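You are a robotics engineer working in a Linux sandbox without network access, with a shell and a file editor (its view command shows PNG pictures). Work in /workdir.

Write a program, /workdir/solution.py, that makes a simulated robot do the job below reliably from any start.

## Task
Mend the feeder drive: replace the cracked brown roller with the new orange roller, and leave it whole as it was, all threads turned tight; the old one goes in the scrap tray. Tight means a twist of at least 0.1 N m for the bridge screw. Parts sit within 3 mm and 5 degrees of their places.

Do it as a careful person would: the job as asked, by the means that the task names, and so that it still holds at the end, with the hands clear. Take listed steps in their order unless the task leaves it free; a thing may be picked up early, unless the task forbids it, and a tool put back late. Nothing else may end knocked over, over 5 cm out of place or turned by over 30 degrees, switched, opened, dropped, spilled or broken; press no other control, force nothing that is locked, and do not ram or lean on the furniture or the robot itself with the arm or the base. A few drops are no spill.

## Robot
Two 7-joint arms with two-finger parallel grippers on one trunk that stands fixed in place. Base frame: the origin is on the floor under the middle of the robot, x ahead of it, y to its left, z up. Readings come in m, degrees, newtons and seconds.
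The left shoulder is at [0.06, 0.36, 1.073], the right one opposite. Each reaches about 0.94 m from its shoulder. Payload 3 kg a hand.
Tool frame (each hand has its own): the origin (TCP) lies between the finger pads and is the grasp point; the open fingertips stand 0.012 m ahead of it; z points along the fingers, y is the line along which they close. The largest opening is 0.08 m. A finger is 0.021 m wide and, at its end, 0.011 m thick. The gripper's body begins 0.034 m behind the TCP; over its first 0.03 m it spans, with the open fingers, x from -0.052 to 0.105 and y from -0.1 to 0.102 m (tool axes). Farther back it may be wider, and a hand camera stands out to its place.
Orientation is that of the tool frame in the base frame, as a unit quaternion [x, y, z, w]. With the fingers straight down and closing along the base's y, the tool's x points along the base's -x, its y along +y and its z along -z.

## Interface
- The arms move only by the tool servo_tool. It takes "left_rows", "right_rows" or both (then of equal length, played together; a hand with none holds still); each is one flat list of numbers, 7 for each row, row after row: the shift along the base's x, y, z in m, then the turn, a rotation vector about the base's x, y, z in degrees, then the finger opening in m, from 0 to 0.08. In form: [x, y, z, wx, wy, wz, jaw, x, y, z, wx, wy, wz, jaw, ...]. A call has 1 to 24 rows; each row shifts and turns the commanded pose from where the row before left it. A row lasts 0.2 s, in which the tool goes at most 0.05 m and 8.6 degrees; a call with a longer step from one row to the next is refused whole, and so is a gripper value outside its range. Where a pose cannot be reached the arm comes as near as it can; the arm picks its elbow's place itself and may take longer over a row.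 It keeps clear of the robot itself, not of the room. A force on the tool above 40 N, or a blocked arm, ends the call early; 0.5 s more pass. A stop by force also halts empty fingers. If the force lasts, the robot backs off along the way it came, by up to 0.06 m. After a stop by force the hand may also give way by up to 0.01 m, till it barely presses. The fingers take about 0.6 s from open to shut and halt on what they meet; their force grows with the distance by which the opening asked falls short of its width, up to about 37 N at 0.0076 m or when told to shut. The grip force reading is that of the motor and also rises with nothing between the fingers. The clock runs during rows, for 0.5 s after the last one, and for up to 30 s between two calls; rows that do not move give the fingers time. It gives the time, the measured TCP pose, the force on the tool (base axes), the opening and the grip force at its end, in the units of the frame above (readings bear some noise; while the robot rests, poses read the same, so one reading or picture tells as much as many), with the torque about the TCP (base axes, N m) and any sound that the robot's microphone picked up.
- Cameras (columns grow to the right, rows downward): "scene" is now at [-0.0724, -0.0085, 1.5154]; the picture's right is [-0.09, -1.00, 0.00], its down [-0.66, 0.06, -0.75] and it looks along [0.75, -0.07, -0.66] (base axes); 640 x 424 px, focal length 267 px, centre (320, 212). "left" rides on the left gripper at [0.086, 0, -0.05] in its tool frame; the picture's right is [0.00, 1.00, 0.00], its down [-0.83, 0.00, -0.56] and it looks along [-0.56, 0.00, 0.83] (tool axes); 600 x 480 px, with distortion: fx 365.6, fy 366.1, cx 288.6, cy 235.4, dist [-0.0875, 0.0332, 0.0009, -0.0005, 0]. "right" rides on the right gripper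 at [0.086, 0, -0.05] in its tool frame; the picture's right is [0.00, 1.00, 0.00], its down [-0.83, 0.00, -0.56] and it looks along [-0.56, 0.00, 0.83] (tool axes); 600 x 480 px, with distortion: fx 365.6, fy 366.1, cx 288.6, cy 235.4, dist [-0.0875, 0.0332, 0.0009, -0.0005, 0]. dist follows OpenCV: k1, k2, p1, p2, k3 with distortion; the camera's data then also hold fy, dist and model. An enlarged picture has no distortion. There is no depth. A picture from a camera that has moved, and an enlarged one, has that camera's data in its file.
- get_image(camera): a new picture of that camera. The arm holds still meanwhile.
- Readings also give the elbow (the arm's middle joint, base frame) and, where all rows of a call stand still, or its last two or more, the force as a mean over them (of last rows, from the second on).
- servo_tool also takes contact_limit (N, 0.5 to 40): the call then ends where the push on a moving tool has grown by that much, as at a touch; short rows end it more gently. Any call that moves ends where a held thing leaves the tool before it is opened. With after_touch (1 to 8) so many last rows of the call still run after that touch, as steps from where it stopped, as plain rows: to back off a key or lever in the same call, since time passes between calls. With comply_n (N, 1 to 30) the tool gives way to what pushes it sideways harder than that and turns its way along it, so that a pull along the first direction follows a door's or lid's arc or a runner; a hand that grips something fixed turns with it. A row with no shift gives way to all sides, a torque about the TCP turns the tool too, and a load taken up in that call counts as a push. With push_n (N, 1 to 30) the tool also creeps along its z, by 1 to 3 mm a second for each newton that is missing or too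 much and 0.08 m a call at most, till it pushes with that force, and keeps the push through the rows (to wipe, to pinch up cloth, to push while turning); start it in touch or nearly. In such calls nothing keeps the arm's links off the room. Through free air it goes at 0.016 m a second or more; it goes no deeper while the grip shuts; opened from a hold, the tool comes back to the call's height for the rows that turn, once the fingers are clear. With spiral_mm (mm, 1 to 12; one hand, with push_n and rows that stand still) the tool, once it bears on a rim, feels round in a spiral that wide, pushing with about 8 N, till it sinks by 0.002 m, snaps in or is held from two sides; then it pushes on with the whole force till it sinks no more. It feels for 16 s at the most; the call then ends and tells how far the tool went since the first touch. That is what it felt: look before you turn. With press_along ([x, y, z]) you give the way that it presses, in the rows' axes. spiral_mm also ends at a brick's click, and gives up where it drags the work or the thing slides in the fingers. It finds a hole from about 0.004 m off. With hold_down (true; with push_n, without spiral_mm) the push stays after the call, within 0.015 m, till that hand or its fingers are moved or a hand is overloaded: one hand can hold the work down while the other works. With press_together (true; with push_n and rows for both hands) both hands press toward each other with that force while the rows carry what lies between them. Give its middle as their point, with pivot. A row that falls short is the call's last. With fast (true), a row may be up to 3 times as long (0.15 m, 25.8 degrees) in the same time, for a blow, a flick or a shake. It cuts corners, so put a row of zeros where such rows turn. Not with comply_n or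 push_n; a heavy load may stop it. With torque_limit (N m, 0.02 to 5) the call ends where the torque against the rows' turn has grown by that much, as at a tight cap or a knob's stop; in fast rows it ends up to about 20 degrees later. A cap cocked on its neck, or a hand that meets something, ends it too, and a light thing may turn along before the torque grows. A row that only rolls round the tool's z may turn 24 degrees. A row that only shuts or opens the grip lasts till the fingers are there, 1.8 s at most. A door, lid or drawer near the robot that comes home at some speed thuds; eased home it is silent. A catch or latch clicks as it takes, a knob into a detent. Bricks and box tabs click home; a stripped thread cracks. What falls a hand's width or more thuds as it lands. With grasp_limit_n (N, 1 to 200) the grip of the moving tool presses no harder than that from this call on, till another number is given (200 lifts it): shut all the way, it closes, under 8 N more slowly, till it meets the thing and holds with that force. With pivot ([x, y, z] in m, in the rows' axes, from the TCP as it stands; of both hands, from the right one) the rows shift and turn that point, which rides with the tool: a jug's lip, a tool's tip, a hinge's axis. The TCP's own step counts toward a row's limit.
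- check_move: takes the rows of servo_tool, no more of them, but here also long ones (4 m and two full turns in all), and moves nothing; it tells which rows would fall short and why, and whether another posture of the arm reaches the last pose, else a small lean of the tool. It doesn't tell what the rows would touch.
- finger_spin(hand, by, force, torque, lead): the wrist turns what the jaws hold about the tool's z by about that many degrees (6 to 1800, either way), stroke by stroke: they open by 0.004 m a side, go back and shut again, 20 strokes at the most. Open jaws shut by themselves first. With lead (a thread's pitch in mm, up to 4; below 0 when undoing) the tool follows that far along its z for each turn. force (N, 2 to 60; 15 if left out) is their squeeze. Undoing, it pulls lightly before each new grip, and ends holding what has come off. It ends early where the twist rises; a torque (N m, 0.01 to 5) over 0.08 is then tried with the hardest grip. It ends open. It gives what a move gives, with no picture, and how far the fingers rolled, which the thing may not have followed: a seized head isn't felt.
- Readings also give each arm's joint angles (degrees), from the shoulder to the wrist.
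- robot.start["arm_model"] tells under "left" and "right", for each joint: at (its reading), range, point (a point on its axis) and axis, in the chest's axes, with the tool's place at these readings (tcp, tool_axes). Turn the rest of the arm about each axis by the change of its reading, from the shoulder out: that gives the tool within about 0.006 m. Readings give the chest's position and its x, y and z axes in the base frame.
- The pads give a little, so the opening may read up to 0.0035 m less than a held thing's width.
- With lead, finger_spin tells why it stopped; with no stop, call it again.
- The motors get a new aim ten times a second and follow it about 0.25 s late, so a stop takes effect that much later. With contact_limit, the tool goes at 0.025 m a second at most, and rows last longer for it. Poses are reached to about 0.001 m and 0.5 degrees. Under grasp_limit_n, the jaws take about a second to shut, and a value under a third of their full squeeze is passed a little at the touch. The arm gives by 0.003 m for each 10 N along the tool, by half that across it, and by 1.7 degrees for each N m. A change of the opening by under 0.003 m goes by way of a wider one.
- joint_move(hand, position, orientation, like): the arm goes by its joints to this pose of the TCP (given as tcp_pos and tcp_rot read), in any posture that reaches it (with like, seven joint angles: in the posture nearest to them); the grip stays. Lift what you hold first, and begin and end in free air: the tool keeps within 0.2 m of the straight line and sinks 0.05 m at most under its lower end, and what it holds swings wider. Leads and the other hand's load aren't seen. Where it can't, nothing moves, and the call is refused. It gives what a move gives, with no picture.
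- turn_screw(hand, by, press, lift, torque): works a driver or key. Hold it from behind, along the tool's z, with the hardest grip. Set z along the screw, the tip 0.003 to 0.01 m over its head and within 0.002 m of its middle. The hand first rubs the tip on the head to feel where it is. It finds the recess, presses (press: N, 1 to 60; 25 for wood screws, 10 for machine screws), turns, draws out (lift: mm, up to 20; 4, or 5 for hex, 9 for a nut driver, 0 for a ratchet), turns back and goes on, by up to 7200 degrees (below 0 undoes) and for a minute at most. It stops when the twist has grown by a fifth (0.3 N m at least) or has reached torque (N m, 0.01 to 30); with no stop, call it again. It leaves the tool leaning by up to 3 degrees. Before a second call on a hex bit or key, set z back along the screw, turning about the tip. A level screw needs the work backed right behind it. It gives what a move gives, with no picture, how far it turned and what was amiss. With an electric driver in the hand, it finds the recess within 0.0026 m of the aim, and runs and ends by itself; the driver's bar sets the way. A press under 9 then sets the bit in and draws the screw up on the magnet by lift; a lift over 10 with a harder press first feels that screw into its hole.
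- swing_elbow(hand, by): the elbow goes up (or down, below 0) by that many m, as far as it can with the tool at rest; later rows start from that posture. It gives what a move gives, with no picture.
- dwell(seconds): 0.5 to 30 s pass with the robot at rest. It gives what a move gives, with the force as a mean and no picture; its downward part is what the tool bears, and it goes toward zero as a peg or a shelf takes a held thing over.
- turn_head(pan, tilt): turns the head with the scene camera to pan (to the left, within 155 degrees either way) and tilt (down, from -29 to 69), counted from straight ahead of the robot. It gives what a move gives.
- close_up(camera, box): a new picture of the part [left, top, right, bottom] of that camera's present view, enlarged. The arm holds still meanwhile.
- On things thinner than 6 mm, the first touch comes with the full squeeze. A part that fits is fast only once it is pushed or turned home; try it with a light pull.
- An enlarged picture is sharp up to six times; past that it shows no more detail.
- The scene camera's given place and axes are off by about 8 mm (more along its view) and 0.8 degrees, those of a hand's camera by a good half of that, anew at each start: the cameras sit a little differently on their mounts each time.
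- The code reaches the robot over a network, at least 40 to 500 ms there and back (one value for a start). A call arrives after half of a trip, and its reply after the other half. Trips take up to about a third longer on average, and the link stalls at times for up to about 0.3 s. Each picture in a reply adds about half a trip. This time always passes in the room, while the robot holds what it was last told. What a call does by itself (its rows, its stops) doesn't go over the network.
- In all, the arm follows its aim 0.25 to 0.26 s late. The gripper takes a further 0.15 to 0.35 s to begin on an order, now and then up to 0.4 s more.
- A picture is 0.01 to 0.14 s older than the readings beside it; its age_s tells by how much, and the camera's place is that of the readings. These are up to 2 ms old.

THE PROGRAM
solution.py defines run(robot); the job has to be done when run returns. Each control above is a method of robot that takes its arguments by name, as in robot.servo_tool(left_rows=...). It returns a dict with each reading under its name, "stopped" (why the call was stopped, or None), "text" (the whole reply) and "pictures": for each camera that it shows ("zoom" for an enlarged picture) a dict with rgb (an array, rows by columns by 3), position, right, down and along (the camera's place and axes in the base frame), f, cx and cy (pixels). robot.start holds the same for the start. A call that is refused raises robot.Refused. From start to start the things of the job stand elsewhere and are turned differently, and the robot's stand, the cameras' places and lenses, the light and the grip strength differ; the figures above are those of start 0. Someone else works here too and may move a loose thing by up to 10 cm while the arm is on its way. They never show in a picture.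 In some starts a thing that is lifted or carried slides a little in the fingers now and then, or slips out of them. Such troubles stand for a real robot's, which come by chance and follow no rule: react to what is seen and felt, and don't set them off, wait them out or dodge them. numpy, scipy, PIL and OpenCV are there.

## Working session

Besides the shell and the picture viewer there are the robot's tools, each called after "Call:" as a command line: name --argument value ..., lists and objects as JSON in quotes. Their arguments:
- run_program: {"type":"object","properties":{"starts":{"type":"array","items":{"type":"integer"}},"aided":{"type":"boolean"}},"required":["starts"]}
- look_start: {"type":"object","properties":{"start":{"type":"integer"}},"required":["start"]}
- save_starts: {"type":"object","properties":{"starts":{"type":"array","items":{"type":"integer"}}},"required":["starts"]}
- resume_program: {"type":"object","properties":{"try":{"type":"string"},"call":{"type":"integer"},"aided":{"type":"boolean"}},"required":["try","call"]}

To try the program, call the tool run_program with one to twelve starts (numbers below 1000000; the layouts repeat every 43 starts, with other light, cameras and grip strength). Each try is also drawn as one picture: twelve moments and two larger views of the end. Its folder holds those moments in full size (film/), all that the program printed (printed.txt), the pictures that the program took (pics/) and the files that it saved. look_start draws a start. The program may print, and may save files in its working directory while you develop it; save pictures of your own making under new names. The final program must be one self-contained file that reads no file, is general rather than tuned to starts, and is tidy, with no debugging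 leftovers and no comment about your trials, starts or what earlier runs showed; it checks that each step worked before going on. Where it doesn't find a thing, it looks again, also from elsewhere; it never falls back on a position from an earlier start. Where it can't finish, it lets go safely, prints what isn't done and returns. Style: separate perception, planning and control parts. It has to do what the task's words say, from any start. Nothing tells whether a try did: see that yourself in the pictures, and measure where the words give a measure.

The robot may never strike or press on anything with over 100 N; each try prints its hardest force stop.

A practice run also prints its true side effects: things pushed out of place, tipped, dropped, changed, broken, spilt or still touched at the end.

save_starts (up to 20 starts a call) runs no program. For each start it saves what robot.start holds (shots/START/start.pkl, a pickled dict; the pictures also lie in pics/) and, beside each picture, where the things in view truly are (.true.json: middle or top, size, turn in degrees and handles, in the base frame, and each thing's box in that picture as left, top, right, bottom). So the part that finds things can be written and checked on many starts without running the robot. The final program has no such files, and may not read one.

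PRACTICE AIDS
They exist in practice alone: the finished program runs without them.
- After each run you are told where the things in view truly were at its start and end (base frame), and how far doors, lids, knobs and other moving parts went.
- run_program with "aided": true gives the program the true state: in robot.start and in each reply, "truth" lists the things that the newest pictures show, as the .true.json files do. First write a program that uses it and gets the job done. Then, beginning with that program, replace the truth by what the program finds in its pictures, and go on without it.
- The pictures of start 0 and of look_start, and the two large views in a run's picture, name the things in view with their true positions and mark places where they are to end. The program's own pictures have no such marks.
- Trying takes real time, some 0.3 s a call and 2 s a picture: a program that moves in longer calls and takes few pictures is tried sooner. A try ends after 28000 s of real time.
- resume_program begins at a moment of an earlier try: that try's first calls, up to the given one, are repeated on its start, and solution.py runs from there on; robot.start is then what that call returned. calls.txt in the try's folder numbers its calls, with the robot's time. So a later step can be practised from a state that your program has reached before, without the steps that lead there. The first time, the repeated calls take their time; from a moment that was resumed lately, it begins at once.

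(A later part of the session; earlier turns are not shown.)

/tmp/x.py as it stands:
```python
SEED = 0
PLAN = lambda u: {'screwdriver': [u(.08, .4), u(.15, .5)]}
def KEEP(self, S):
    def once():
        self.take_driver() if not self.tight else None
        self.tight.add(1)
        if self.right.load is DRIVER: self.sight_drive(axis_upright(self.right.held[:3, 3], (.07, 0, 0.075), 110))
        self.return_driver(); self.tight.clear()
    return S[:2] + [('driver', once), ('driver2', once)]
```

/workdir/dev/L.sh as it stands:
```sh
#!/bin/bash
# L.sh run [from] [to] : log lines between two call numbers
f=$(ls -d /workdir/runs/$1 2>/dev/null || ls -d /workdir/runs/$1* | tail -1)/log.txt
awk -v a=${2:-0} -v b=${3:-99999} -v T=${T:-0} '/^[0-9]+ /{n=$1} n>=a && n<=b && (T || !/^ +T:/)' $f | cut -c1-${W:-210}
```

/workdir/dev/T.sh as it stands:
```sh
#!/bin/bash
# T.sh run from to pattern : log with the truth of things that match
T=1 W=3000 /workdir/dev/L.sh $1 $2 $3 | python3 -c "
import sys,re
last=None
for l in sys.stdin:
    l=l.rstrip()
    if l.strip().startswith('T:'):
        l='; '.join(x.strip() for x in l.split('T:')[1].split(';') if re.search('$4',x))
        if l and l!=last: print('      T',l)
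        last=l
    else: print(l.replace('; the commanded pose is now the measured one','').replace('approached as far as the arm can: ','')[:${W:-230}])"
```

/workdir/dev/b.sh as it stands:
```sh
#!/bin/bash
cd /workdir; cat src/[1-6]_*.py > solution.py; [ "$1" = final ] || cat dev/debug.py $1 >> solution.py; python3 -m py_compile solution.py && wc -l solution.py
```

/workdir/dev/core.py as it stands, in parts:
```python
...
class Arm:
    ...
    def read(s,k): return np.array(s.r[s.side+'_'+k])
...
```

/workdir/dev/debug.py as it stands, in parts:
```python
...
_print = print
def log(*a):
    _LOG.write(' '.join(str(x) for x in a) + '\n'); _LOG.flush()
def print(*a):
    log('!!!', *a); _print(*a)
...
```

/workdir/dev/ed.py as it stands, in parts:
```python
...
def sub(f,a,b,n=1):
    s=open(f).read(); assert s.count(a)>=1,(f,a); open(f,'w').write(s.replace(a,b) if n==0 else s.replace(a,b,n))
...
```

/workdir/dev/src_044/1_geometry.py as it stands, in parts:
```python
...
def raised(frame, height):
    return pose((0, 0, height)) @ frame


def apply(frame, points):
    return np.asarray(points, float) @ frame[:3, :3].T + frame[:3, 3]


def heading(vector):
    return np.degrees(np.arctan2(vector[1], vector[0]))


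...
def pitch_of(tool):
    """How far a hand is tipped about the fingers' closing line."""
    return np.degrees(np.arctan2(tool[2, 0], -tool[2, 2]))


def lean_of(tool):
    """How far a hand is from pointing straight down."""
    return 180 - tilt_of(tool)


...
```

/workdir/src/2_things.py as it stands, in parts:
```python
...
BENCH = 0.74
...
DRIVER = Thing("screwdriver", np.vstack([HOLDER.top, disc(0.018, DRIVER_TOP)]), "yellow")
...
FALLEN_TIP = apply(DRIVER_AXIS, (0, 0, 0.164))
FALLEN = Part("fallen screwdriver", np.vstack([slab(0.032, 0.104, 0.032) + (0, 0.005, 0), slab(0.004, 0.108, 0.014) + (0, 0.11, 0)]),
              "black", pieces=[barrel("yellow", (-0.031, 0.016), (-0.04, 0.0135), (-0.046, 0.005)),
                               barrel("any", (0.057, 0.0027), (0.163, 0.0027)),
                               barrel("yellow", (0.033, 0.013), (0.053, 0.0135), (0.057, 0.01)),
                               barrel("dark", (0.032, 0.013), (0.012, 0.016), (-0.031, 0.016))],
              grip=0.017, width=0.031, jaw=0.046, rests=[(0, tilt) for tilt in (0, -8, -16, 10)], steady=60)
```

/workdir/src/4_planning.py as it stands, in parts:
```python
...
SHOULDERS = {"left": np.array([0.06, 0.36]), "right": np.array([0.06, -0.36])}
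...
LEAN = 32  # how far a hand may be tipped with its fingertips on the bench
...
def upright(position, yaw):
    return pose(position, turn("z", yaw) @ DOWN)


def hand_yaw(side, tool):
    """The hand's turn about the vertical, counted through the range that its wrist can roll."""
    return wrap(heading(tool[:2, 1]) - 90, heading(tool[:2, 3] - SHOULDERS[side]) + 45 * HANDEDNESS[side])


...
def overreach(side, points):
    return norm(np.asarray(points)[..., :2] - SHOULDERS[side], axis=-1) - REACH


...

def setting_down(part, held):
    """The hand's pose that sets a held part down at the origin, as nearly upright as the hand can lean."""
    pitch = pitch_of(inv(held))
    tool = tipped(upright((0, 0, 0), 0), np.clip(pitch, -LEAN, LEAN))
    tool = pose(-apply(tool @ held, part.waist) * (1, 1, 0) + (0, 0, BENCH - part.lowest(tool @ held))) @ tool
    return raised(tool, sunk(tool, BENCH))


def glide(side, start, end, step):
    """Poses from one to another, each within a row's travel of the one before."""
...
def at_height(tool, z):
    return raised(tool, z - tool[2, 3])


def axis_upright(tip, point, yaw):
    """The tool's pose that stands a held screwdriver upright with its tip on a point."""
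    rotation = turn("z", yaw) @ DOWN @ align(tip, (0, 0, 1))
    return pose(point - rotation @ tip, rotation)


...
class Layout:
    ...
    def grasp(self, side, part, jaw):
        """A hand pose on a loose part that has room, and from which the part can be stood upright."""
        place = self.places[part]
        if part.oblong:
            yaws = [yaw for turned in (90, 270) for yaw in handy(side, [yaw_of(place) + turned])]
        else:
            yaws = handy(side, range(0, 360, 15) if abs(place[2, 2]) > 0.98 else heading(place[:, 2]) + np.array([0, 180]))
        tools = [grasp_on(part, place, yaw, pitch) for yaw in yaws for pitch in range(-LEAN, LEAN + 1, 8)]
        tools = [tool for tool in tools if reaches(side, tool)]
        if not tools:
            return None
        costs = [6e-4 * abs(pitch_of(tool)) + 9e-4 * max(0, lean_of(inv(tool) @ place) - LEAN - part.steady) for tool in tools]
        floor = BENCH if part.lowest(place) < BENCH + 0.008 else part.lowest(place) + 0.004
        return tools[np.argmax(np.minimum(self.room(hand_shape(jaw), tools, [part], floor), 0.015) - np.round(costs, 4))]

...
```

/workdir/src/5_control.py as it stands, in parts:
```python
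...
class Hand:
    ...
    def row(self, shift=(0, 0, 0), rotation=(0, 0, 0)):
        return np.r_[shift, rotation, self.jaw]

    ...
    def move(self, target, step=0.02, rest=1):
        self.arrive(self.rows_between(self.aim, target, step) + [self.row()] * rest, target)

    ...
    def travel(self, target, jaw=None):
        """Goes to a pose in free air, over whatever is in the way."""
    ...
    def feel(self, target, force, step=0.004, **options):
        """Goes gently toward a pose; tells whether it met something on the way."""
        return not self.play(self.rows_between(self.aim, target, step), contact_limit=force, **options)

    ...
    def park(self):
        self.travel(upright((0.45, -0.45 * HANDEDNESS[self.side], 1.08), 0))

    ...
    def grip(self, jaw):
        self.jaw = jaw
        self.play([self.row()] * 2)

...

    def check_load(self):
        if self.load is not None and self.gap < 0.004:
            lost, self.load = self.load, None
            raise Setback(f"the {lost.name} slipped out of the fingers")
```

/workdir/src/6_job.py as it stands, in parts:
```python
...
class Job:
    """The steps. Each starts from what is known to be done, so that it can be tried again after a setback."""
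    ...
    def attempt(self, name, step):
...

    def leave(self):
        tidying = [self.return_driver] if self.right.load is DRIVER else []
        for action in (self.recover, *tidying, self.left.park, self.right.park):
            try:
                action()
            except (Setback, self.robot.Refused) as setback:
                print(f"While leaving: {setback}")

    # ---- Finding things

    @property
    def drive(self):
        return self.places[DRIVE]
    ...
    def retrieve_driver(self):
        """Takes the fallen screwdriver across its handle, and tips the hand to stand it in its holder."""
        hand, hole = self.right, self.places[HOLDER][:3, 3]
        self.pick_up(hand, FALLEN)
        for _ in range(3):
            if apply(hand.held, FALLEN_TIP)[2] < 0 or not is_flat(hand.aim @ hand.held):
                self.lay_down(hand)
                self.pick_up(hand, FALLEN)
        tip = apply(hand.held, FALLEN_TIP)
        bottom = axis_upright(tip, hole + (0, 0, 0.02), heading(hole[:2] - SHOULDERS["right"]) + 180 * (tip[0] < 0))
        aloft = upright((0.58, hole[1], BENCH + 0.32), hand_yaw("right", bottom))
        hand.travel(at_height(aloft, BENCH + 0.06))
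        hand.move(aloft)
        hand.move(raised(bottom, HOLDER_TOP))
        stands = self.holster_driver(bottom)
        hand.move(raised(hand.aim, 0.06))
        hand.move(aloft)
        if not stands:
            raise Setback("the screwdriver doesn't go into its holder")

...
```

```bash
cd /workdir; cat dev/debug.py; ls runs/047_start4; python3 - <<'E'
import pickle
s=pickle.load(open('shots/0/start.pkl','rb'))
print(s.keys())
m=pickle.load(open('runs/047_start4/meta.pkl','rb'))
print(type(m), list(m.keys())[:10] if isinstance(m,dict) else len(m))
E
grep -rl arm_model runs/*/ dev | head
```

```text
# ---- development only
import pickle, sys, traceback
np.set_printoptions(precision=4, suppress=True, linewidth=170)
_LOG = open('log.txt', 'w')
_print = print
def log(*a):
    _LOG.write(' '.join(str(x) for x in a) + '\n'); _LOG.flush()
def print(*a):
    log('!!!', *a); _print(*a)
def _who():
    return '.'.join([f.name for f in traceback.extract_stack()[:-2] if (f.name in vars(Job) and f.name not in ('run','attempt')) or f.name in ('travel','feel','grip','roll','move')][-3:])
_state = {'n': 0, 'truth': {}, 'job': None}
def _truth(r):
    for t in r.get('truth') or []:
        if 'centre' in t: _state['truth'].setdefault(t['name'], []); 
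    return '; '.join('%s %s %s/%s' % (t['name'].split()[-1][:6] + t['name'][0], np.round(np.array(t['centre']) * 1e3).astype(int).tolist(), t.get('yaw'), t.get('tilt')) for t in r.get('truth') or [] if 'centre' in t and not any(k in t['name'] for k in ('leaflet', 'sprocket', 'radio')))
class _Spy:
    def __init__(s, robot): s._r = robot; s.start = robot.start; s.Refused = robot.Refused
    def __getattr__(s, name):
        def call(**k):
            r = getattr(s._r, name)(**k); _state['n'] += 1
            side = 'left' if 'left_rows' in k or k.get('camera') == 'left' else 'right'
            extra = [l for l in r['text'].split('\n') if not l.startswith(('left_', 'right_', 'chest', 'head', 't:', 'left joints', 'right joints', 'truth', 'stops so far', 'picture'))]
            if name == 'servo_tool':
                M = pose(r[side + '_tcp_pos'], Rotation.from_quat(r[side + '_tcp_rot']).as_matrix())
                log(_state['n'], side[0], _who(), 't%.0f' % r['t'], np.round(M[:3, 3] * 1e3, 1), 'y%.0f/%.1f' % (hand_yaw(side, M), lean_of(M)), 'F', r[side + '_wrist_force'], 'Mz', r[side + '_moment'][2], 'g', r[side + '_finger_gap'], ' | '.join(extra).replace("; the commanded pose now lies on the row's line, as far along as the tool got", '').replace('the force on the tool changed by as much as was asked', 'touch'))
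                if 'push_n' in k or 'torque_limit' in k: log('      T:', _truth(r))
            else:
                log(_state['n'], name, k.get('camera'), _who()); log('      T:', _truth(r))
                j = _state['job']
                if j and k.get('camera') in ('left', 'right'):
                    h = getattr(j, side); _state.setdefault('meta', {})[_state['n']] = dict(aim=h.aim.copy(), mount=h.mount.copy(), gap=h.gap, measured=h.measured, who=_who(), held=h.held, load=h.load and h.load.name, places={t.name + ('2' if t is SCREWS[1] else ''): f for t, f in j.places.items()}, stack=[p.name for p in j.stack], truth=r.get('truth'))
                    pickle.dump(_state['meta'], open('meta.pkl', 'wb'))
            return r
        return call
_fit, _search = fit, search
def fit(view, guess, edges, freedom):
    T, q = _fit(view, guess, edges, freedom)
    if not _quiet and sys._getframe(1).f_code.co_name not in ('fit_pads', '<listcomp>') and sys._getframe(2).f_code.co_name != 'fit_pads': log('      fit', sys._getframe(2 if sys._getframe(1).f_code.co_name == 'best_fit' else 1).f_code.co_name, np.round(T[:3, 3] * 1e3, 1), 'y%.1f/%.1f q%.2f' % (yaw_of(T), tilt_of(T), q), 'd', np.round((inv(guess) @ T)[:3, 3] * 1e3, 1))
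    return T, q
_register = Hand.register
def register(self, picture):
    _register(self, picture); log('      mount', self.side, np.round(self.mount[:3, 3] * 1e3, 1), np.round(Rotation.from_matrix(self.mount[:3, :3]).as_euler('xyz', degrees=True), 2))
Hand.register = register
_locate = locate
def locate(view, part, *a):
    global _quiet
    _quiet = True; T = _locate(view, part, *a); _quiet = False
    log('      locate', part.name, None if T is None else (np.round(apply(T, (0, 0, part.height / 2)) * 1e3, 1), 'y%.0f/%.0f q%.2f' % (yaw_of(T), tilt_of(T), _fit(view, T, part_edges(view, T, part.pieces), (.002, .002, 1e-5, 1e-5, 1e-5, 1e-5))[1]))); return T
_quiet = False
def search(view, clues, *a, **k):
    T, q = _search(view, clues, *a, **k); log('      search', clues[0][0], np.round(T[:3, 3] * 1e3), 'y%.0f q%.2f' % (yaw_of(T), q)); return T, q
_THINGS = {t.name: t for t in globals().values() if isinstance(t, Thing)}
class _P(pickle.Pickler):
    def persistent_id(s, o): return o.name if isinstance(o, Thing) else '#robot' if isinstance(o, _Spy) else None
class _U(pickle.Unpickler):
    def persistent_load(s, k): return _state['robot'] if k == '#robot' else _THINGS[k]
    def find_class(s, m, n): return globals()[n] if n in ('Job', 'Hand', 'Layout', 'View') else super().find_class(m, n)
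_attempt = Job.attempt
def attempt(self, name, step):
    log('=====', _state['n'], name); return _attempt(self, name, step)
Job.attempt = attempt
def run(robot):
    _state['robot'] = robot = _Spy(robot); _state['job'] = job = Job(robot); job.run()
_free = Layout.free_spot
def free_spot(self, *a, **k):
    np.save('clutter.npy', self.clutter); return _free(self, *a, **k)
Layout.free_spot = free_spot
calls.txt
clutter.npy
film
film.png
log.txt
meta.pkl
pics
printed.txt
solution.py
dict_keys(['stopped', 'text', 't', 'left_tcp_pos', 'left_tcp_rot', 'left_wrist_force', 'left_moment', 'left_finger_gap', 'left_grasp_force', 'left_joint angles', 'left_elbow', 'right_tcp_pos', 'right_tcp_rot', 'right_wrist_force', 'right_moment', 'right_finger_gap', 'right_grasp_force', 'right_joint angles', 'right_elbow', 'chest position', 'chest axes', 'head pan, tilt', 'pictures'])
<class 'dict'> [7, 9, 11, 16, 18, 29, 31, 33, 38, 40]
runs/002_start2/solution.py
runs/002_start2/printed.txt
runs/003_start2/solution.py
runs/003_start2/printed.txt
runs/009_start5/solution.py
runs/030_start8/solution.py
runs/031_start5/solution.py
runs/032_start5/solution.py
runs/033_start5/solution.py
runs/034_start5/solution.py
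```

```bash
cd /workdir; head -c 2500 runs/002_start2/printed.txt; echo; grep -n "joint angles" -r runs/047_start4/calls.txt | head -3; head -5 runs/047_start4/calls.txt | cut -c1-300
```

```text
dict_keys(['stopped', 'text', 't', 'left_tcp_pos', 'left_tcp_rot', 'left_wrist_force', 'left_moment', 'left_finger_gap', 'left_grasp_force', 'left_joint angles', 'left_elbow', 'right_tcp_pos', 'right_tcp_rot', 'right_wrist_force', 'right_moment', 'right_finger_gap', 'right_grasp_force', 'right_joint angles', 'right_elbow', 'chest position', 'chest axes', 'head pan, tilt', 'truth', 'pictures', 'arm_model'])
{'left': {'at': [13.98, -2.49, 4.91, 123.44, 0.24, 59.04, 18.74], 'range': [[-164.0, 164.0], [-99.0, 99.0], [-164.0, 164.0], [6.0, 174.0], [-164.0, 164.0], [-33.0, 179.0], [-209.0, 119.0]], 'point': [[0.06, 0.36, 0.0], [0.06, 0.36, 0.0], [0.0467, 0.3633, 0.3157], [0.1246, 0.3366, 0.3193], [0.4765, 0.2167, 0.1925], [0.4765, 0.2167, 0.1925], [0.5599, 0.1884, 0.0855]], 'axis': [[0.0, 0.0, -1.0], [0.2416, 0.9704, 0.0], [0.0422, -0.0105, -0.9991], [0.3237, 0.9461, 0.0037], [-0.812, 0.2758, 0.5144], [0.3217, 0.9469, 0.0001], [-0.0001, 0.0, 1.0]], 'slides': [False, False, False, False, False, False, False], 'tcp': [0.5599, 0.1884, -0.0145], 'tool_axes': [[-1.0, 0.0003, -0.0001], [0.0003, 1.0, 0.0], [0.0001, 0.0, -1.0]]}, 'right': {'at': [5.75, -0.17, 4.28, 117.03, 0.01, 63.15, 10.04], 'range': [[-164.0, 164.0], [-99.0, 99.0], [-164.0, 164.0], [6.0, 174.0], [-164.0, 164.0], [-33.0, 179.0], [-209.0, 119.0]], 'point': [[0.06, -0.36, 0.0], [0.06, -0.36, 0.0], [0.059, -0.3601, 0.316], [0.1403, -0.3457, 0.3162], [0.5143, -0.2796, 0.2164], [0.5143, -0.2796, 0.2164], [0.601, -0.2643, 0.1094]], 'axis': [[0.0, 0.0, 1.0], [-0.1002, 0.995, 0.0], [-0.003, -0.0003, 1.0], [-0.1742, 0.9847, -0.0002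], [0.8785, 0.1553, -0.4517], [-0.1741, 0.9847, 0.0], [0.0, 0.0, -1.0]], 'slides': [False, False, False, False, False, False, False], 'tcp': [0.601, -0.2643, 0.0094], 'tool_axes': [[-1.0, 0.0003, 0.0], [0.0003, 1.0, 0.0], [0.0, 0.0, -1.0]]}}
[{'name': 'feeder drive base', 'centre': [0.716, 0.037, 0.767], 'size': [0.22, 0.11, 0.055], 'yaw': -83.0, 'tilt': 0, 'foot_top_z': [0.74, 0.795]}, {'name': 'tape sprocket', 'centre': [0.713, 0.059, 0.772], 'size': [0.046, 0.046, 0.027], 'yaw': -83.0, 'tilt': 0, 'foot_top_z': [0.759, 0.786]}, {'name': 'new orange roller', 'centre': [0.629, -0.269, 0.749], 'size': [0.036, 0.036, 0.018], 'yaw': 97.0, 'tilt': 0, 'foot_top_z': [0.74, 0.758]}, {'name': 'brass spacer', 'centre': [0.719, 0.014, 0.781], 'size': [0.02, 0.02, 0.009], 'yaw': -83.0, 'tilt': 0, 'foot_top_z': [0.777, 0.786]}, {'name': 'steel bridge', 'centre': [0.716, 0.037, 0.797], 'size': [0
1 5.1 s servo_tool
2 9.7 s servo_tool
3 11.1 s turn_head
4 11.4 s get_image
5 11.9 s close_up
```

```bash
cd /workdir; python3 - <<'E'
import json,glob,numpy as np
for s in range(20):
    th={}
    for c in ['scene','left','right']:
        for t in json.load(open(f'shots/{s}/pics/000_{c}.true.json'))['things']:
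            th[t['name']]=t
    d=[t for n,t in th.items() if 'screwdriver' in n and 'centre' in t]
    print(s,[(t['name'][:18],t['centre'][:2], round(float(np.hypot(t['centre'][0]-.06,t['centre'][1]+.36)),2)) for t in d][:1], end=' ')
E
cat > /tmp/e.py <<'E'
def run(robot):
    job = Job(robot); h = job.right
    h.travel(upright((0.55,-0.36,1.08),0))
    first=True
    for hole in ((0.68,-0.25),(0.78,-0.40),(0.84,-0.3)):
      hole=np.r_[hole,BENCH]
      for sign in (1,-1):
        for pitch in (0,16,32):
            a=np.radians(pitch+3.5); tip=np.array([sign*np.cos(a),0,np.sin(a)])*0.164
            out=[]
            for off in (-90,-60,-40,-20,0,20,40,60,90):
                yaw=heading(hole[:2]-SHOULDERS['right'])+off+180*(sign<0)
                bottom=axis_upright(tip,hole+(0,0,0.02),yaw)
                aloft=upright((0.6,hole[1],BENCH+0.32),yaw)
                rows=[]
                ways=[h.aim,aloft,raised(bottom,0.07),bottom]
                for s,e in zip(ways,ways[1:]):
                    ps=[s]+glide('right',s,e,9)
                    ps=ps[:-1][::4]+ps[-1:]
                    rows+=[h.row(b[:3,3]-a_[:3,3],Rotation.from_matrix(b[:3,:3]@a_[:3,:3].T).as_rotvec(degrees=True)) for a_,b in zip(ps,ps[1:])]
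                r=robot.check_move(right_rows=np.ravel(rows).tolist())
                if first: _print(r.keys(), r['text']); first=False
                log(hole,sign,pitch,off,r['text'][:300].replace('\n',' | '))
E
dev/b.sh /tmp/e.py
```

```text
0 [('cross screwdriver', [0.832, -0.356], 0.77)] 1 [('cross screwdriver', [0.832, -0.255], 0.78)] 2 [('cross screwdriver', [0.782, -0.306], 0.72)] 3 [('cross screwdriver', [0.782, -0.306], 0.72)] 4 [('cross screwdriver', [0.782, -0.406], 0.72)] 5 [('cross screwdriver', [0.782, -0.306], 0.72)] 6 [('cross screwdriver', [0.832, -0.356], 0.77)] 7 [('cross screwdriver', [0.782, -0.306], 0.72)] 8 [('cross screwdriver', [0.832, -0.255], 0.78)] 9 [('cross screwdriver', [0.832, -0.355], 0.77)] 10 [('cross screwdriver', [0.832, -0.255], 0.78)] 11 [('cross screwdriver', [0.782, -0.405], 0.72)] 12 [('cross screwdriver', [0.782, -0.306], 0.72)] 13 [('cross screwdriver', [0.782, -0.306], 0.72)] 14 [('cross screwdriver', [0.782, -0.356], 0.72)] 15 [('cross screwdriver', [0.832, -0.355], 0.77)] 16 [('cross screwdriver', [0.832, -0.306], 0.77)] 17 [('cross screwdriver', [0.782, -0.305], 0.72)] 18 [('cross screwdriver', [0.832, -0.406], 0.77)] 19 [('cross screwdriver', [0.782, -0.306], 0.72)] 1747 solution.py
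```

Call:
run_program --starts '[4]' --aided true

```text
start 4: the program ran to its end; ended at 56 s after 163 calls; force stops 0; side effects: none; picture: runs/048_start4/film.png
truly, at the start (base frame, m): feeder drive base middle [0.665, -0.046, 0.767], turned -86.0 degrees; tape sprocket middle [0.664, -0.024, 0.772], turned -86.0 degrees; new orange roller middle [0.674, -0.397, 0.749], turned 113.0 degrees; steel bridge middle [0.665, -0.046, 0.797], turned -86.0 degrees; bridge screw middle [0.66, 0.024, 0.789], turned -86.0 degrees; bridge screw middle [0.671, -0.116, 0.789], turned -86.0 degrees; cracked brown roller middle [0.667, -0.069, 0.768], turned -86.0 degrees; scrap top [0.8, 0.15, 0.744], turned -90.0 degrees; cross screwdriver middle [0.782, -0.406, 0.846], turned -107.0 degrees; scrap tray middle [0.8, 0.15, 0.755], turned -90.0 degrees; leaflet middle [0.977, -0.227, 0.873], turned -91.0 degrees
truly, at the end (base frame, m): feeder drive base middle [0.665, -0.046, 0.767], turned -86.0 degrees; tape sprocket middle [0.664, -0.024, 0.772], turned -86.0 degrees; new orange roller middle [0.674, -0.397, 0.749], turned 113.0 degrees; brass spacer middle [0.667, -0.069, 0.781], turned -86.0 degrees; steel bridge middle [0.665, -0.046, 0.797], turned -86.0 degrees; bridge screw middle [0.66, 0.024, 0.789], turned -86.0 degrees; bridge screw middle [0.671, -0.116, 0.789], turned -86.0 degrees; cracked brown roller middle [0.667, -0.069, 0.768], turned -86.0 degrees; scrap top [0.8, 0.15, 0.744], turned -90.0 degrees; cross screwdriver middle [0.782, -0.406, 0.846], turned -107.0 degrees; scrap tray middle [0.8, 0.15, 0.755], turned -90.0 degrees
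dict_keys(['stopped', 'text', 'every row is in reach', 'truth', 'pictures']) every row is in reach
```

```bash
cd /workdir; python3 - <<'E'
import re,collections
d=collections.OrderedDict()
for l in open('runs/048_start4/log.txt'):
    m=re.match(r'(\[.*?\]) (-?1) (\d+) (-?\d+) (.*)',l)
    if m: d.setdefault(m.groups()[:3],[]).append('ok' if 'every row' in m[5] else 'J'+''.join(sorted(set(re.findall(r'joint (\d)',m[5])))))
for k,v in d.items(): print(k,' '.join('%-4s'%x for x in v))
E
grep -v "every row" runs/048_start4/log.txt | sed -n '5,8p' | cut -c1-400
```

```text
('[ 0.68 -0.25  0.74]', '1', '0') ok   ok   J2   J5   J5   ok   ok   ok   ok  
('[ 0.68 -0.25  0.74]', '1', '16') ok   ok   ok   ok   J5   ok   ok   ok   ok  
('[ 0.68 -0.25  0.74]', '1', '32') ok   ok   ok   ok   ok   ok   ok   ok   ok  
('[ 0.68 -0.25  0.74]', '-1', '0') ok   ok   ok   ok   J2   J2   J2   ok   ok  
('[ 0.68 -0.25  0.74]', '-1', '16') ok   ok   ok   ok   J5   ok   ok   ok   ok  
('[ 0.68 -0.25  0.74]', '-1', '32') ok   ok   ok   ok   ok   ok   ok   ok   ok  
('[ 0.78 -0.4   0.74]', '1', '0') ok   ok   ok   J5   J5   ok   ok   ok   ok  
('[ 0.78 -0.4   0.74]', '1', '16') ok   ok   ok   ok   J5   ok   ok   ok   ok  
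('[ 0.78 -0.4   0.74]', '1', '32') ok   ok   ok   ok   ok   ok   ok   ok   ok  
('[ 0.78 -0.4   0.74]', '-1', '0') ok   ok   ok   ok   J5   J2   J2   ok   ok  
('[ 0.78 -0.4   0.74]', '-1', '16') ok   ok   ok   ok   J5   ok   ok   ok   ok  
('[ 0.78 -0.4   0.74]', '-1', '32') ok   ok   ok   ok   ok   ok   ok   ok   ok  
('[ 0.84 -0.3   0.74]', '1', '0') J    ok   ok   ok   J5   ok   ok   ok   J   
('[ 0.84 -0.3   0.74]', '1', '16') J    ok   ok   ok   ok   ok   ok   ok   J   
('[ 0.84 -0.3   0.74]', '1', '32') ok   ok   ok   ok   ok   ok   ok   ok   ok  
('[ 0.84 -0.3   0.74]', '-1', '0') J    ok   ok   ok   J5   J2   J2   ok   J   
('[ 0.84 -0.3   0.74]', '-1', '16') J    ok   ok   ok   ok   ok   J2   ok   J   
('[ 0.84 -0.3   0.74]', '-1', '32') ok   ok   ok   ok   ok   ok   ok   ok   ok  
[ 0.68 -0.25  0.74] 1 0 0 right hand would fall short: row 4, 5 (row 4: joint 5 at its end (1 is at the shoulder); short by 0.015 m and 13.0 degrees; another posture of the arm reaches the last pose)
[ 0.68 -0.25  0.74] 1 16 0 right hand would fall short: row 5 (row 5: joint 5 at its end (1 is at the shoulder); short by 0.034 m and 0.0 degrees; no clear posture reaches the last pose from here; it does with the tool turned by [-5.0, -1.0, -14.0] degrees about the base axes)
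[ 0.68 -0.25  0.74] -1 0 0 right hand would fall short: row 9, 10 (row 9: joint 2, 5 at its end (1 is at the shoulder); short by 0.015 m and 13.0 degrees; another posture of the arm reaches the last pose)
[ 0.68 -0.25  0.74] -1 0 20 right hand would fall short: row 10, 11 (row 10: joint 2, 5 at its end (1 is at the shoulder); short by 0.007 m and 5.0 degrees; another posture of the arm reaches the last pose)
```

```bash
cd /workdir; cat dev/ed.py; cat > /tmp/p.py <<'E'
exec(open('dev/ed.py').read())
sub(P,'''def setting_down(part, held):''','''def awkwardness(part, place, tool):
    """What speaks against a grasp, in metres of room: a leaning hand, or one that can't stand the part upright."""
    held = inv(tool) @ place
    if part is FALLEN:
        return 0.2 * abs(apply(held, FALLEN_TIP)[2] - 0.07)
    return 6e-4 * abs(pitch_of(tool)) + 9e-4 * max(0, lean_of(held) - LEAN - part.steady)


def setting_down(part, held):''')
sub(P,'''        costs = [6e-4 * abs(pitch_of(tool)) + 9e-4 * max(0, lean_of(inv(tool) @ place) - LEAN - part.steady) for tool in tools]
''','''        costs = [awkwardness(part, place, tool) for tool in tools]
''')
sub(J,'''        bottom = axis_upright(tip, hole + (0, 0, 0.02), heading(hole[:2] - SHOULDERS["right"]) + 180 * (tip[0] < 0))
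        aloft = upright((0.58, hole[1], BENCH + 0.32), hand_yaw("right", bottom))
        hand.travel(at_height(aloft, BENCH + 0.06))
        hand.move(aloft)
''','''        yaw = heading(hole[:2] - SHOULDERS["right"]) - 50 + 180 * (tip[0] < 0)  # aslant to the arm, as the wrist needs
        bottom = axis_upright(tip, hole + (0, 0, 0.02), yaw)
        aloft = upright((*bottom[:2, 3], BENCH + 0.32), yaw)
        aloft[0, 3] -= max(0, overreach("right", aloft[:3, 3]))
        hand.travel(aloft)
''')
sub(J,'''    def leave(self):
        tidying = [self.return_driver] if self.right.load is DRIVER else []
        for action in (self.recover, *tidying, self.left.park, self.right.park):
            try:
                action()
            except (Setback, self.robot.Refused) as setback:
                print(f"While leaving: {setback}")
''','''    def leave(self):
        """Ends with the hands empty and clear of the work."""
        self.attempt("take the hands away", self.recover)
        if self.right.load is DRIVER:
            self.attempt("put the screwdriver back", self.return_driver)
        for hand in (self.left, self.right):
            try:
                hand.let_go()
                hand.park()
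            except (Setback, self.robot.Refused) as setback:
                print(f"While leaving: {setback}")
''')
sub(C,'''    def check_load(self):''','''    def let_go(self):
        """Lowers whatever is still in the fingers till it rests on something, and opens them."""
        if self.load is not None:
            self.load, lifted = None, self.aim
            self.feel(at_height(self.aim, BENCH), 5)
            self.grip(self.gap + 0.015)
            self.move(lifted)

    def check_load(self):''')
E
python3 /tmp/p.py; cat dev/e2.py /tmp/x.py > /tmp/e.py; dev/b.sh /tmp/e.py; W=170 dev/L.sh 047_start1 16 30; dev/T.sh 047_start1 0 60 screwdc | head
```

```text
G,T,V,P,C,J=['/workdir/src/'+f for f in ('1_geometry.py','2_things.py','3_perception.py','4_planning.py','5_control.py','6_job.py')]
def sub(f,a,b,n=1):
    s=open(f).read(); assert s.count(a)>=1,(f,a); open(f,'w').write(s.replace(a,b) if n==0 else s.replace(a,b,n))
def between(f,a,b,new):
    s=open(f).read(); i=s.index(a); j=s.index(b,i) if b else len(s); open(f,'w').write(s[:i]+new+s[j:])
1783 solution.py
16 close_up scene look_over_bench.survey.overviews
      search red [861. 310. 740.] y-90 q1.00
      search yellow [ 831. -254.  740.] y0 q1.28
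      search orange [ 684. -244.  740.] y0 q0.88
===== 16 bring the drive within reach
17 r slide_drive.sight_drive.travel t48 [725.6 -20.9 913.3] y-49/0.4 F [-0.4, -0.6, 0.1] Mz -0.02 g 0.0297 
18 r slide_drive.sight_drive.travel t49 [728.4 -21.7 859.1] y-49/0.4 F [-0.3, -0.2, -0.2] Mz -0.01 g 0.0297 
19 get_image right pull_drive_near.slide_drive.sight_drive
      search orange [ 700. -232.  740.] y0 q1.05
      fit fit_part [ 700.2 -240.2  750.5] y-0.0/0.0 q0.16 d [ 0.2 -8.2  0. ]
      fit fit_part [ 700.3 -249.7  750.5] y0.0/0.0 q0.97 d [ 0.1 -9.4 -0. ]
      fit fit_drive [729.8 -24.1 740.2] y-138.9/0.1 q0.93 d [1.2 1.6 0.6]
20 r pull_drive_near.slide_drive.move t51 [729.  -23.6 836. ] y-49/0.5 F [0.3, 0.1, 0.9] Mz 0.02 g 0.0297 
21 r pull_drive_near.slide_drive.feel t53 [728.5 -23.8 809.8] y-49/0.5 F [0.1, -0.5, 0.7] Mz 0.02 g 0.0297 
22 r pull_drive_near.slide_drive.grip t55 [728.9 -23.3 810.3] y-49/0.5 F [1.4, 2.2, 1.9] Mz 0.0 g 0.0156 
23 r pull_drive_near.slide_drive.move t56 [728.9 -23.4 810.3] y-49/0.4 F [4.1, 4.7, -4.9] Mz 0.1 g 0.0156 
24 r pull_drive_near.slide_drive.feel t61 [ 706.4 -108.4  810.4] y-49/0.4 F [1.0, 5.5, -4.0] Mz 0.12 g 0.0156 
25 r pull_drive_near.slide_drive.move t62 [ 706.4 -108.4  810.4] y-49/0.4 F [-2.1, 4.8, 2.0] Mz 0.0 g 0.0155 
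26 r pull_drive_near.slide_drive.grip t64 [ 706.4 -108.4  810.3] y-49/0.4 F [0.3, -0.8, -0.6] Mz 0.02 g 0.0307 
27 r slide_drive.sight_drive.travel t65 [ 707.9 -111.5  860.3] y-49/0.4 F [0.0, 0.0, -0.4] Mz -0.01 g 0.0307 
28 get_image right pull_drive_near.slide_drive.sight_drive
      search orange [ 698. -234.  740.] y0 q0.92
      fit fit_part [ 698.9 -240.7  750.5] y0.0/0.0 q0.17 d [ 0.9 -6.7  0. ]
      fit fit_part [ 700.1 -249.7  750.5] y0.0/0.0 q1.00 d [ 1.2 -9.   0. ]
      fit fit_drive [ 705.8 -108.9  740.5] y-138.6/0.0 q0.95 d [ 0.8 -4.9  0.3]
===== 28 driver
29 r take_driver.sight_driver.travel t70 [ 830.4 -254.1  982.6] y15/0.3 F [0.1, 0.7, -0.8] Mz 0.03 g 0.0604 
30 get_image right take_driver.sight_driver
      search yellow [ 836. -252.  740.] y0 q1.29
      fit fit_cap [ 832.  -251.6  740. ] y0.0/0.0 q0.23 d [-4.   0.4  0. ]
      mount left [ 88.6   2.6 -53.4] [-34.24  -0.11  90.38]
      mount right [ 82.8   1.7 -53.9] [-34.18  -0.01  90.93]
===== 0 look over the bench
1 l survey.overviews.travel t5 [ 448.8  448.9 1079.7] y-0/0.1 F [-0.3, -0.7, 0.0] Mz 0.01 g 0.0799
2 r survey.overviews.travel t9 [ 447.  -451.5 1081.6] y0/0.0 F [-0.4, 0.0, 0.3] Mz 0.01 g 0.08
3 turn_head None look_over_bench.survey.overviews
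4 get_image scene look_over_bench.survey.overviews
5 close_up scene look_over_bench.survey.overviews
      search light [744.  -8. 740.] y-140 q1.22
      search red [882. 325. 740.] y-90 q1.00
```

Call:
run_program --starts '[0,2,4,8]' --aided true

```text
start 0: the program ran to its end; ended at 159 s after 78 calls; force stops 0; side effects: none; picture: runs/049_start0/film.png
truly, at the start (base frame, m): feeder drive base middle [0.826, -0.167, 0.767], turned -36.0 degrees; tape sprocket middle [0.808, -0.154, 0.772], turned -36.0 degrees; new orange roller middle [0.697, -0.413, 0.749], turned -144.0 degrees; brass spacer middle [0.844, -0.18, 0.781], turned -36.0 degrees; steel bridge middle [0.826, -0.167, 0.797], turned -36.0 degrees; bridge screw middle [0.769, -0.126, 0.789], turned -36.0 degrees; bridge screw middle [0.883, -0.208, 0.789], turned -36.0 degrees; cracked brown roller middle [0.844, -0.18, 0.768], turned -36.0 degrees; scrap top [0.78, 0.055, 0.744], turned 74.0 degrees; cross screwdriver middle [0.832, -0.356, 0.846], turned -107.0 degrees; scrap tray middle [0.78, 0.055, 0.755], turned 74.0 degrees
truly, at the end (base frame, m): feeder drive base middle [0.746, -0.167, 0.767], turned -36.0 degrees; tape sprocket middle [0.728, -0.153, 0.772], turned -36.0 degrees; new orange roller middle [0.697, -0.413, 0.749], turned -144.0 degrees; brass spacer middle [0.765, -0.18, 0.781], turned -36.0 degrees; steel bridge middle [0.746, -0.167, 0.797], turned -36.0 degrees; bridge screw middle [0.69, -0.126, 0.789], turned -36.0 degrees; cracked brown roller middle [0.765, -0.18, 0.768], turned -36.0 degrees; scrap top [0.78, 0.055, 0.744], turned 74.0 degrees
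dropped screwdriver 39
Trying to driver: the screwdriver slipped (emulated)
Trying to driver: the right hand can't get where it should
Trying to driver: the right hand can't get where it should
Trying to driver: the right hand can't get where it should
Trying to driver: the right hand can't get where it should
Trying to take the hands away: the right hand can't get where it should
Trying to take the hands away: the right hand can't get where it should
Trying to take the hands away: the right hand can't get where it should
Not done: driver; driver2

start 2: the program ran to its end; ended at 195 s after 86 calls; force stops 0; side effects: none; picture: runs/049_start2/film.png
truly, at the start (base frame, m): feeder drive base middle [0.716, 0.037, 0.767], turned -83.0 degrees; tape sprocket middle [0.713, 0.059, 0.772], turned -83.0 degrees; new orange roller middle [0.629, -0.269, 0.749], turned 97.0 degrees; brass spacer middle [0.719, 0.014, 0.781], turned -83.0 degrees; steel bridge middle [0.716, 0.037, 0.797], turned -83.0 degrees; bridge screw middle [0.707, 0.106, 0.789], turned -83.0 degrees; bridge screw middle [0.725, -0.033, 0.789], turned -83.0 degrees; cracked brown roller middle [0.719, 0.014, 0.768], turned -83.0 degrees; scrap top [0.8, 0.25, 0.744], turned -90.0 degrees; cross screwdriver middle [0.782, -0.306, 0.846], turned -107.0 degrees; scrap tray middle [0.8, 0.25, 0.755], turned -90.0 degrees
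truly, at the end (base frame, m): feeder drive base middle [0.677, 0.026, 0.767], turned -83.0 degrees; tape sprocket middle [0.674, 0.048, 0.772], turned -83.0 degrees; new orange roller middle [0.629, -0.269, 0.749], turned 97.0 degrees; brass spacer middle [0.679, 0.003, 0.781], turned -83.0 degrees; steel bridge middle [0.677, 0.026, 0.797], turned -83.0 degrees; bridge screw middle [0.668, 0.095, 0.789], turned -83.0 degrees; bridge screw middle [0.685, -0.044, 0.789], turned -83.0 degrees; cracked brown roller middle [0.679, 0.003, 0.768], turned -83.0 degrees; scrap top [0.8, 0.25, 0.744], turned -90.0 degrees
dropped screwdriver 40
Trying to driver: the screwdriver slipped (emulated)
Trying to driver: something is in the way of the fallen screwdriver
Trying to driver: something is in the way of the fallen screwdriver
Trying to driver: something is in the way of the fallen screwdriver
Trying to driver: something is in the way of the fallen screwdriver
Not done: driver; driver2

start 4: the program ran to its end; ended at 874 s after 191 calls; force stops 0; side effects: none; picture: runs/049_start4/film.png
truly, at the start (base frame, m): feeder drive base middle [0.665, -0.046, 0.767], turned -86.0 degrees; tape sprocket middle [0.664, -0.024, 0.772], turned -86.0 degrees; new orange roller middle [0.674, -0.397, 0.749], turned 113.0 degrees; steel bridge middle [0.665, -0.046, 0.797], turned -86.0 degrees; bridge screw middle [0.66, 0.024, 0.789], turned -86.0 degrees; bridge screw middle [0.671, -0.116, 0.789], turned -86.0 degrees; cracked brown roller middle [0.667, -0.069, 0.768], turned -86.0 degrees; scrap top [0.8, 0.15, 0.744], turned -90.0 degrees; cross screwdriver middle [0.782, -0.406, 0.846], turned -107.0 degrees; scrap tray middle [0.8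, 0.15, 0.755], turned -90.0 degrees; leaflet middle [0.977, -0.227, 0.873], turned -91.0 degrees
truly, at the end (base frame, m): feeder drive base middle [0.665, -0.046, 0.767], turned -86.0 degrees; tape sprocket middle [0.664, -0.024, 0.772], turned -86.0 degrees; new orange roller middle [0.674, -0.397, 0.749], turned 113.0 degrees; brass spacer middle [0.667, -0.069, 0.781], turned -86.0 degrees; steel bridge middle [0.665, -0.046, 0.797], turned -86.0 degrees; bridge screw middle [0.66, 0.024, 0.789], turned -86.0 degrees; bridge screw middle [0.671, -0.116, 0.789], turned -86.0 degrees; cracked brown roller middle [0.667, -0.069, 0.768], turned -86.0 degrees; scrap top [0.8, 0.15, 0.744], turned -90.0 degrees
dropped screwdriver 24
Trying to driver: the screwdriver slipped (emulated)
Trying to driver: can't find the fallen screwdriver
Trying to driver: can't find the fallen screwdriver
Trying to driver: can't find the fallen screwdriver
Trying to driver: can't find the fallen screwdriver
Not done: driver; driver2

start 8: the program ran to its end; ended at 212 s after 88 calls; force stops 4, the hardest at 44 N; side effects: none; picture: runs/049_start8/film.png
truly, at the start (base frame, m): feeder drive base middle [0.768, 0.011, 0.767], turned -93.0 degrees; tape sprocket middle [0.769, 0.034, 0.772], turned -93.0 degrees; new orange roller middle [0.687, -0.245, 0.749], turned -51.0 degrees; brass spacer middle [0.767, -0.011, 0.781], turned -93.0 degrees; steel bridge middle [0.768, 0.011, 0.797], turned -93.0 degrees; bridge screw middle [0.772, 0.081, 0.789], turned -93.0 degrees; bridge screw middle [0.764, -0.059, 0.789], turned -93.0 degrees; cracked brown roller middle [0.767, -0.011, 0.768], turned -93.0 degrees; scrap top [0.85, 0.3, 0.744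], turned -90.0 degrees; cross screwdriver middle [0.832, -0.255, 0.846], turned -107.0 degrees; scrap tray middle [0.85, 0.3, 0.755], turned -90.0 degrees
truly, at the end (base frame, m): feeder drive base middle [0.698, -0.026, 0.767], turned -93.0 degrees; tape sprocket middle [0.698, -0.004, 0.772], turned -93.0 degrees; new orange roller middle [0.687, -0.245, 0.749], turned -51.0 degrees; brass spacer middle [0.696, -0.049, 0.781], turned -93.0 degrees; steel bridge middle [0.698, -0.026, 0.797], turned -93.0 degrees; bridge screw middle [0.701, 0.043, 0.789], turned -93.0 degrees; bridge screw middle [0.694, -0.096, 0.789], turned -93.0 degrees; cracked brown roller middle [0.696, -0.049, 0.768], turned -93.0 degrees; scrap top [0.85, 0.3, 0.744], turned -90.0 degrees
dropped screwdriver 40
Trying to driver: the screwdriver slipped (emulated)
Trying to driver: the right hand was stopped on its way
Trying to driver: the right hand was stopped on its way
Trying to driver: the right hand was stopped on its way
Trying to driver: the right hand was stopped on its way
Not done: driver; driver2
```

```bash
cd /workdir; W=260 dev/L.sh 049_start0 52 66 | grep -v "^      \(search\|fit\)"; echo; W=200 dev/L.sh 049_start2 40 66 | grep -v "^      \(fit\)"; echo;  W=200 dev/L.sh 049_start8 48 68 | grep -v "^      \(fit\|search\)"
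```

```text
52 l recover.withdraw.grip t118 [ 452.3  450.  1082.4] y0/0.1 F [-0.1, 0.3, 0.2] Mz 0.01 g 0.08 
53 r recover.withdraw.grip t120 [ 947.3 -394.7  799.2] y175/32.1 F [-0.4, 0.6, 0.1] Mz -0.02 g 0.0558 
54 r recover.withdraw.move t122 [ 945.5 -395.4  847.1] y175/32.1 F [-0.7, -0.2, -0.1] Mz 0.03 g 0.0558 
55 r take_driver.sight_driver.travel t125 [ 913.6 -382.9  982.6] y132/23.3 F [-0.1, 0.3, -0.8] Mz -0.01 g 0.0596 right hand out of reach, approached as far as the arm can: row 14 (row 14: the arm is stretched; short by 0.001 m and 3.0 degrees)
56 r take_driver.sight_driver.travel t128 [ 875.8 -368.7  994.5] y78/20.9 F [0.3, 0.4, -0.8] Mz 0.03 g 0.0596 
!!! Trying to driver: the right hand can't get where it should
57 l recover.withdraw.grip t129 [ 452.3  449.9 1082.4] y-0/0.1 F [-0.2, 0.2, 0.4] Mz 0.0 g 0.08 
58 r recover.withdraw.grip t130 [ 875.8 -368.6  994.4] y78/20.9 F [-0.2, 0.4, -0.6] Mz 0.0 g 0.0596 
59 r recover.withdraw.move t131 [ 873.1 -369.9 1004. ] y78/20.9 F [0.5, -0.3, 0.1] Mz 0.03 g 0.0596 right hand out of reach, approached as far as the arm can: row 2 (row 2: the arm is stretched; short by 0.011 m and 0.0 degrees)
!!! Trying to driver: the right hand can't get where it should
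60 l recover.withdraw.grip t132 [ 452.2  450.  1082.4] y0/0.1 F [1.0, -0.2, -0.5] Mz -0.03 g 0.08 
61 r recover.withdraw.grip t133 [ 873.1 -369.9 1004.1] y78/20.9 F [0.5, -0.3, -0.1] Mz -0.03 g 0.0596 
62 r recover.withdraw.move t135 [ 871.4 -370.5 1022. ] y78/21.0 F [-0.5, 0.5, 0.0] Mz 0.02 g 0.0596 right hand out of reach, approached as far as the arm can: row 3 (row 3: the arm is stretched; short by 0.009 m and 0.0 degrees)
!!! Trying to driver: the right hand can't get where it should
===== 62 take the hands away
63 l recover.withdraw.grip t136 [ 452.3  450.  1082.4] y0/0.1 F [0.2, 0.0, 0.4] Mz 0.02 g 0.08 
64 r recover.withdraw.grip t137 [ 871.4 -370.4 1021.6] y78/21.0 F [-0.4, 0.6, 1.3] Mz 0.0 g 0.0596 
65 r recover.withdraw.move t138 [ 870.4 -371.  1030.2] y78/21.0 F [0.0, -0.5, -0.4] Mz 0.0 g 0.0596 right hand out of reach, approached as far as the arm can: row 2 (row 2: the arm is stretched; short by 0.009 m and 0.0 degrees)
!!! Trying to take the hands away: the right hand can't get where it should
66 l recover.withdraw.grip t139 [ 452.3  450.  1082.4] y0/0.1 F [-0.3, 1.0, 0.2] Mz -0.01 g 0.08 

40 r sight_drive.travel.grip t89 [ 737.4 -182.8  998.2] y22/0.4 F [0.6, 1.0, 0.6] Mz -0.02 g 0.0002 
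!!! dropped screwdriver 40
!!! Trying to driver: the screwdriver slipped (emulated)
41 l recover.withdraw.grip t90 [ 448.4  451.8 1080.6] y0/0.0 F [0.7, 0.2, -0.1] Mz 0.02 g 0.08 
42 r recover.withdraw.grip t91 [ 737.4 -182.8  998.2] y22/0.4 F [0.5, 0.3, 0.3] Mz 0.06 g 0.019 
43 r recover.withdraw.move t93 [ 735.9 -184.9 1049.2] y22/0.4 F [-0.3, 0.0, 0.6] Mz -0.01 g 0.019 
44 r return_driver.sight_driver.travel t97 [ 778.3 -305.2  982.5] y15/0.2 F [0.0, 0.0, 0.4] Mz -0.03 g 0.0599 
45 get_image right return_driver.sight_driver
      search yellow [ 739. -343.  740.] y0 q0.00
46 r find.leads.travel t99 [ 698.3 -304.4  939.1] y-0/0.3 F [-0.2, -0.6, 0.1] Mz 0.03 g 0.0799 
47 get_image right pick_up.find.leads
      search yellow [ 741. -127.  740.] y116 q0.95
48 r pick_up.find.travel t103 [ 741.9 -125.6  908.3] y26/15.9 F [0.3, 0.3, 1.4] Mz -0.01 g 0.0561 
49 get_image right pick_up.find.measure
      search yellow [ 747. -107.  740.] y124 q1.22
      locate fallen screwdriver (array([ 747.4, -109.6,  756.7]), 'y123/0 q0.42')
50 r pick_up.find.travel t111 [ 748.3 -110.5  909.4] y32/7.8 F [-0.9, 0.1, 0.2] Mz -0.01 g 0.0561 
51 get_image right pick_up.find.measure
      search yellow [ 747. -106.  740.] y124 q1.12
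      locate fallen screwdriver (array([ 747.1, -109.8,  756.7]), 'y123/0 q0.43')
52 r retrieve_driver.pick_up.travel t121 [ 747.9 -108.1  780.8] y33/8.1 F [0.2, -0.2, 0.6] Mz 0.02 g 0.0561 
53 r retrieve_driver.pick_up.feel t122 [ 749.4 -109.2  769.6] y33/8.1 F [0.2, 0.0, 0.7] Mz 0.0 g 0.0561 stopped in row 5 (right hand): touch
!!! Trying to driver: something is in the way of the fallen screwdriver
54 l recover.withdraw.grip t123 [ 448.4  451.7 1080.5] y0/0.0 F [-0.6, -1.0, 0.5] Mz -0.01 g 0.08 
55 r recover.withdraw.grip t124 [ 749.5 -109.2  769.7] y33/8.1 F [-0.1, -0.4, -0.4] Mz 0.03 g 0.0561 
56 r recover.withdraw.move t126 [ 748.4 -108.4  820.4] y33/8.1 F [0.5, 0.2, 0.3] Mz 0.02 g 0.0561 
57 r return_driver.sight_driver.travel t131 [ 779.  -301.4  983.2] y15/0.0 F [0.3, -0.5, -0.1] Mz -0.05 g 0.0598 
58 get_image right return_driver.sight_driver
      search yellow [ 739. -343.  740.] y0 q0.00
59 r pick_up.find.travel t134 [ 746.1 -109.   909. ] y32/8.0 F [-0.4, 0.1, 0.0] Mz 0.03 g 0.0562 
60 get_image right pick_up.find.measure
61 r retrieve_driver.pick_up.travel t137 [ 748.2 -109.   781.8] y32/8.0 F [-0.4, 0.1, 0.5] Mz 0.0 g 0.0562 
62 r retrieve_driver.pick_up.feel t139 [ 747.8 -109.9  769.7] y32/8.0 F [0.5, 0.9, -0.8] Mz -0.02 g 0.0562 stopped in row 5 (right hand): touch
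!!! Trying to driver: something is in the way of the fallen screwdriver
63 l recover.withdraw.grip t140 [ 448.4  451.3 1080.6] y0/0.0 F [-0.8, 0.0, 0.0] Mz 0.0 g 0.08 
64 r recover.withdraw.grip t141 [ 747.9 -109.9  769.8] y32/8.0 F [-0.7, -0.2, -0.7] Mz 0.02 g 0.0562 
65 r recover.withdraw.move t142 [ 748.9 -110.1  820.4] y32/8.0 F [-0.1, 0.6, -0.3] Mz -0.02 g 0.0562 
66 r return_driver.sight_driver.travel t147 [ 779.1 -301.3  982.7] y15/0.6 F [-0.1, -0.4, -0.4] Mz 0.04 g 0.0601 

48 r pick_up.find.travel t118 [ 849.  -198.4  908.8] y146/15.9 F [0.1, -0.2, 0.1] Mz 0.01 g 0.056 
49 r pick_up.find.travel t119 [ 848.9 -198.3  908.7] y146/15.9 F [-0.3, 0.5, -0.1] Mz 0.02 g 0.056 
50 get_image right pick_up.find.measure
      locate fallen screwdriver (array([ 850.3, -200.3,  756.7]), 'y59/0 q0.51')
51 r retrieve_driver.pick_up.travel t128 [ 849.9 -199.3  824.1] y149/15.8 F [-1.4, 0.5, 2.8] Mz -0.04 g 0.056 stopped in row 7 (right hand): the force on the tool passed its limit at 40 N (the reading
!!! Trying to driver: the right hand was stopped on its way
52 l recover.withdraw.grip t130 [ 449.4  451.4 1077.6] y0/0.1 F [0.6, -1.2, 0.2] Mz 0.01 g 0.0797 
53 r recover.withdraw.grip t131 [ 850.1 -199.6  824.2] y149/15.8 F [-0.7, 0.2, 1.2] Mz -0.06 g 0.0557 
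54 r recover.withdraw.move t133 [ 848.7 -200.2  872.4] y149/15.8 F [0.0, 0.7, 0.5] Mz 0.01 g 0.0557 
55 r return_driver.sight_driver.travel t139 [ 829.8 -251.9  980.5] y15/0.1 F [0.8, 0.0, -1.0] Mz -0.01 g 0.0598 
56 r return_driver.sight_driver.travel t140 [ 829.2 -250.7  981.6] y15/0.0 F [0.5, 0.6, -0.1] Mz -0.02 g 0.0598 
57 get_image right return_driver.sight_driver
58 r pick_up.find.travel t146 [ 847.  -201.5  907.3] y149/15.8 F [0.0, -0.1, -0.7] Mz 0.02 g 0.0561 
59 r pick_up.find.travel t147 [ 846.9 -201.5  907.2] y149/15.8 F [0.6, 0.0, 0.1] Mz 0.04 g 0.0561 
60 get_image right pick_up.find.measure
61 r retrieve_driver.pick_up.travel t150 [ 851.5 -199.2  824.7] y149/16.2 F [-1.1, 2.3, 3.8] Mz -0.07 g 0.0561 stopped in row 7 (right hand): the force on the tool passed its limit at 40 N (the readin
!!! Trying to driver: the right hand was stopped on its way
62 l recover.withdraw.grip t151 [ 449.4  451.4 1077.6] y0/0.1 F [0.9, -0.2, 0.0] Mz 0.02 g 0.0797 
63 r recover.withdraw.grip t152 [ 851.6 -199.2  824.8] y149/16.2 F [-1.7, 1.9, 2.7] Mz -0.06 g 0.0561 
64 r recover.withdraw.move t155 [ 850.6 -201.1  873.1] y149/16.2 F [0.9, -0.3, 0.3] Mz 0.0 g 0.0561 
65 r return_driver.sight_driver.travel t160 [ 828.5 -250.6  979.5] y15/0.5 F [0.4, 0.2, -0.8] Mz 0.0 g 0.06 
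66 r return_driver.sight_driver.travel t162 [ 828.4 -250.7  979.5] y15/0.4 F [0.0, -0.3, -0.4] Mz 0.03 g 0.06 
67 get_image right return_driver.sight_driver
68 r pick_up.find.travel t168 [ 850.8 -201.4  907.4] y149/16.1 F [-0.7, -0.7, 0.3] Mz 0.04 g 0.056 
```

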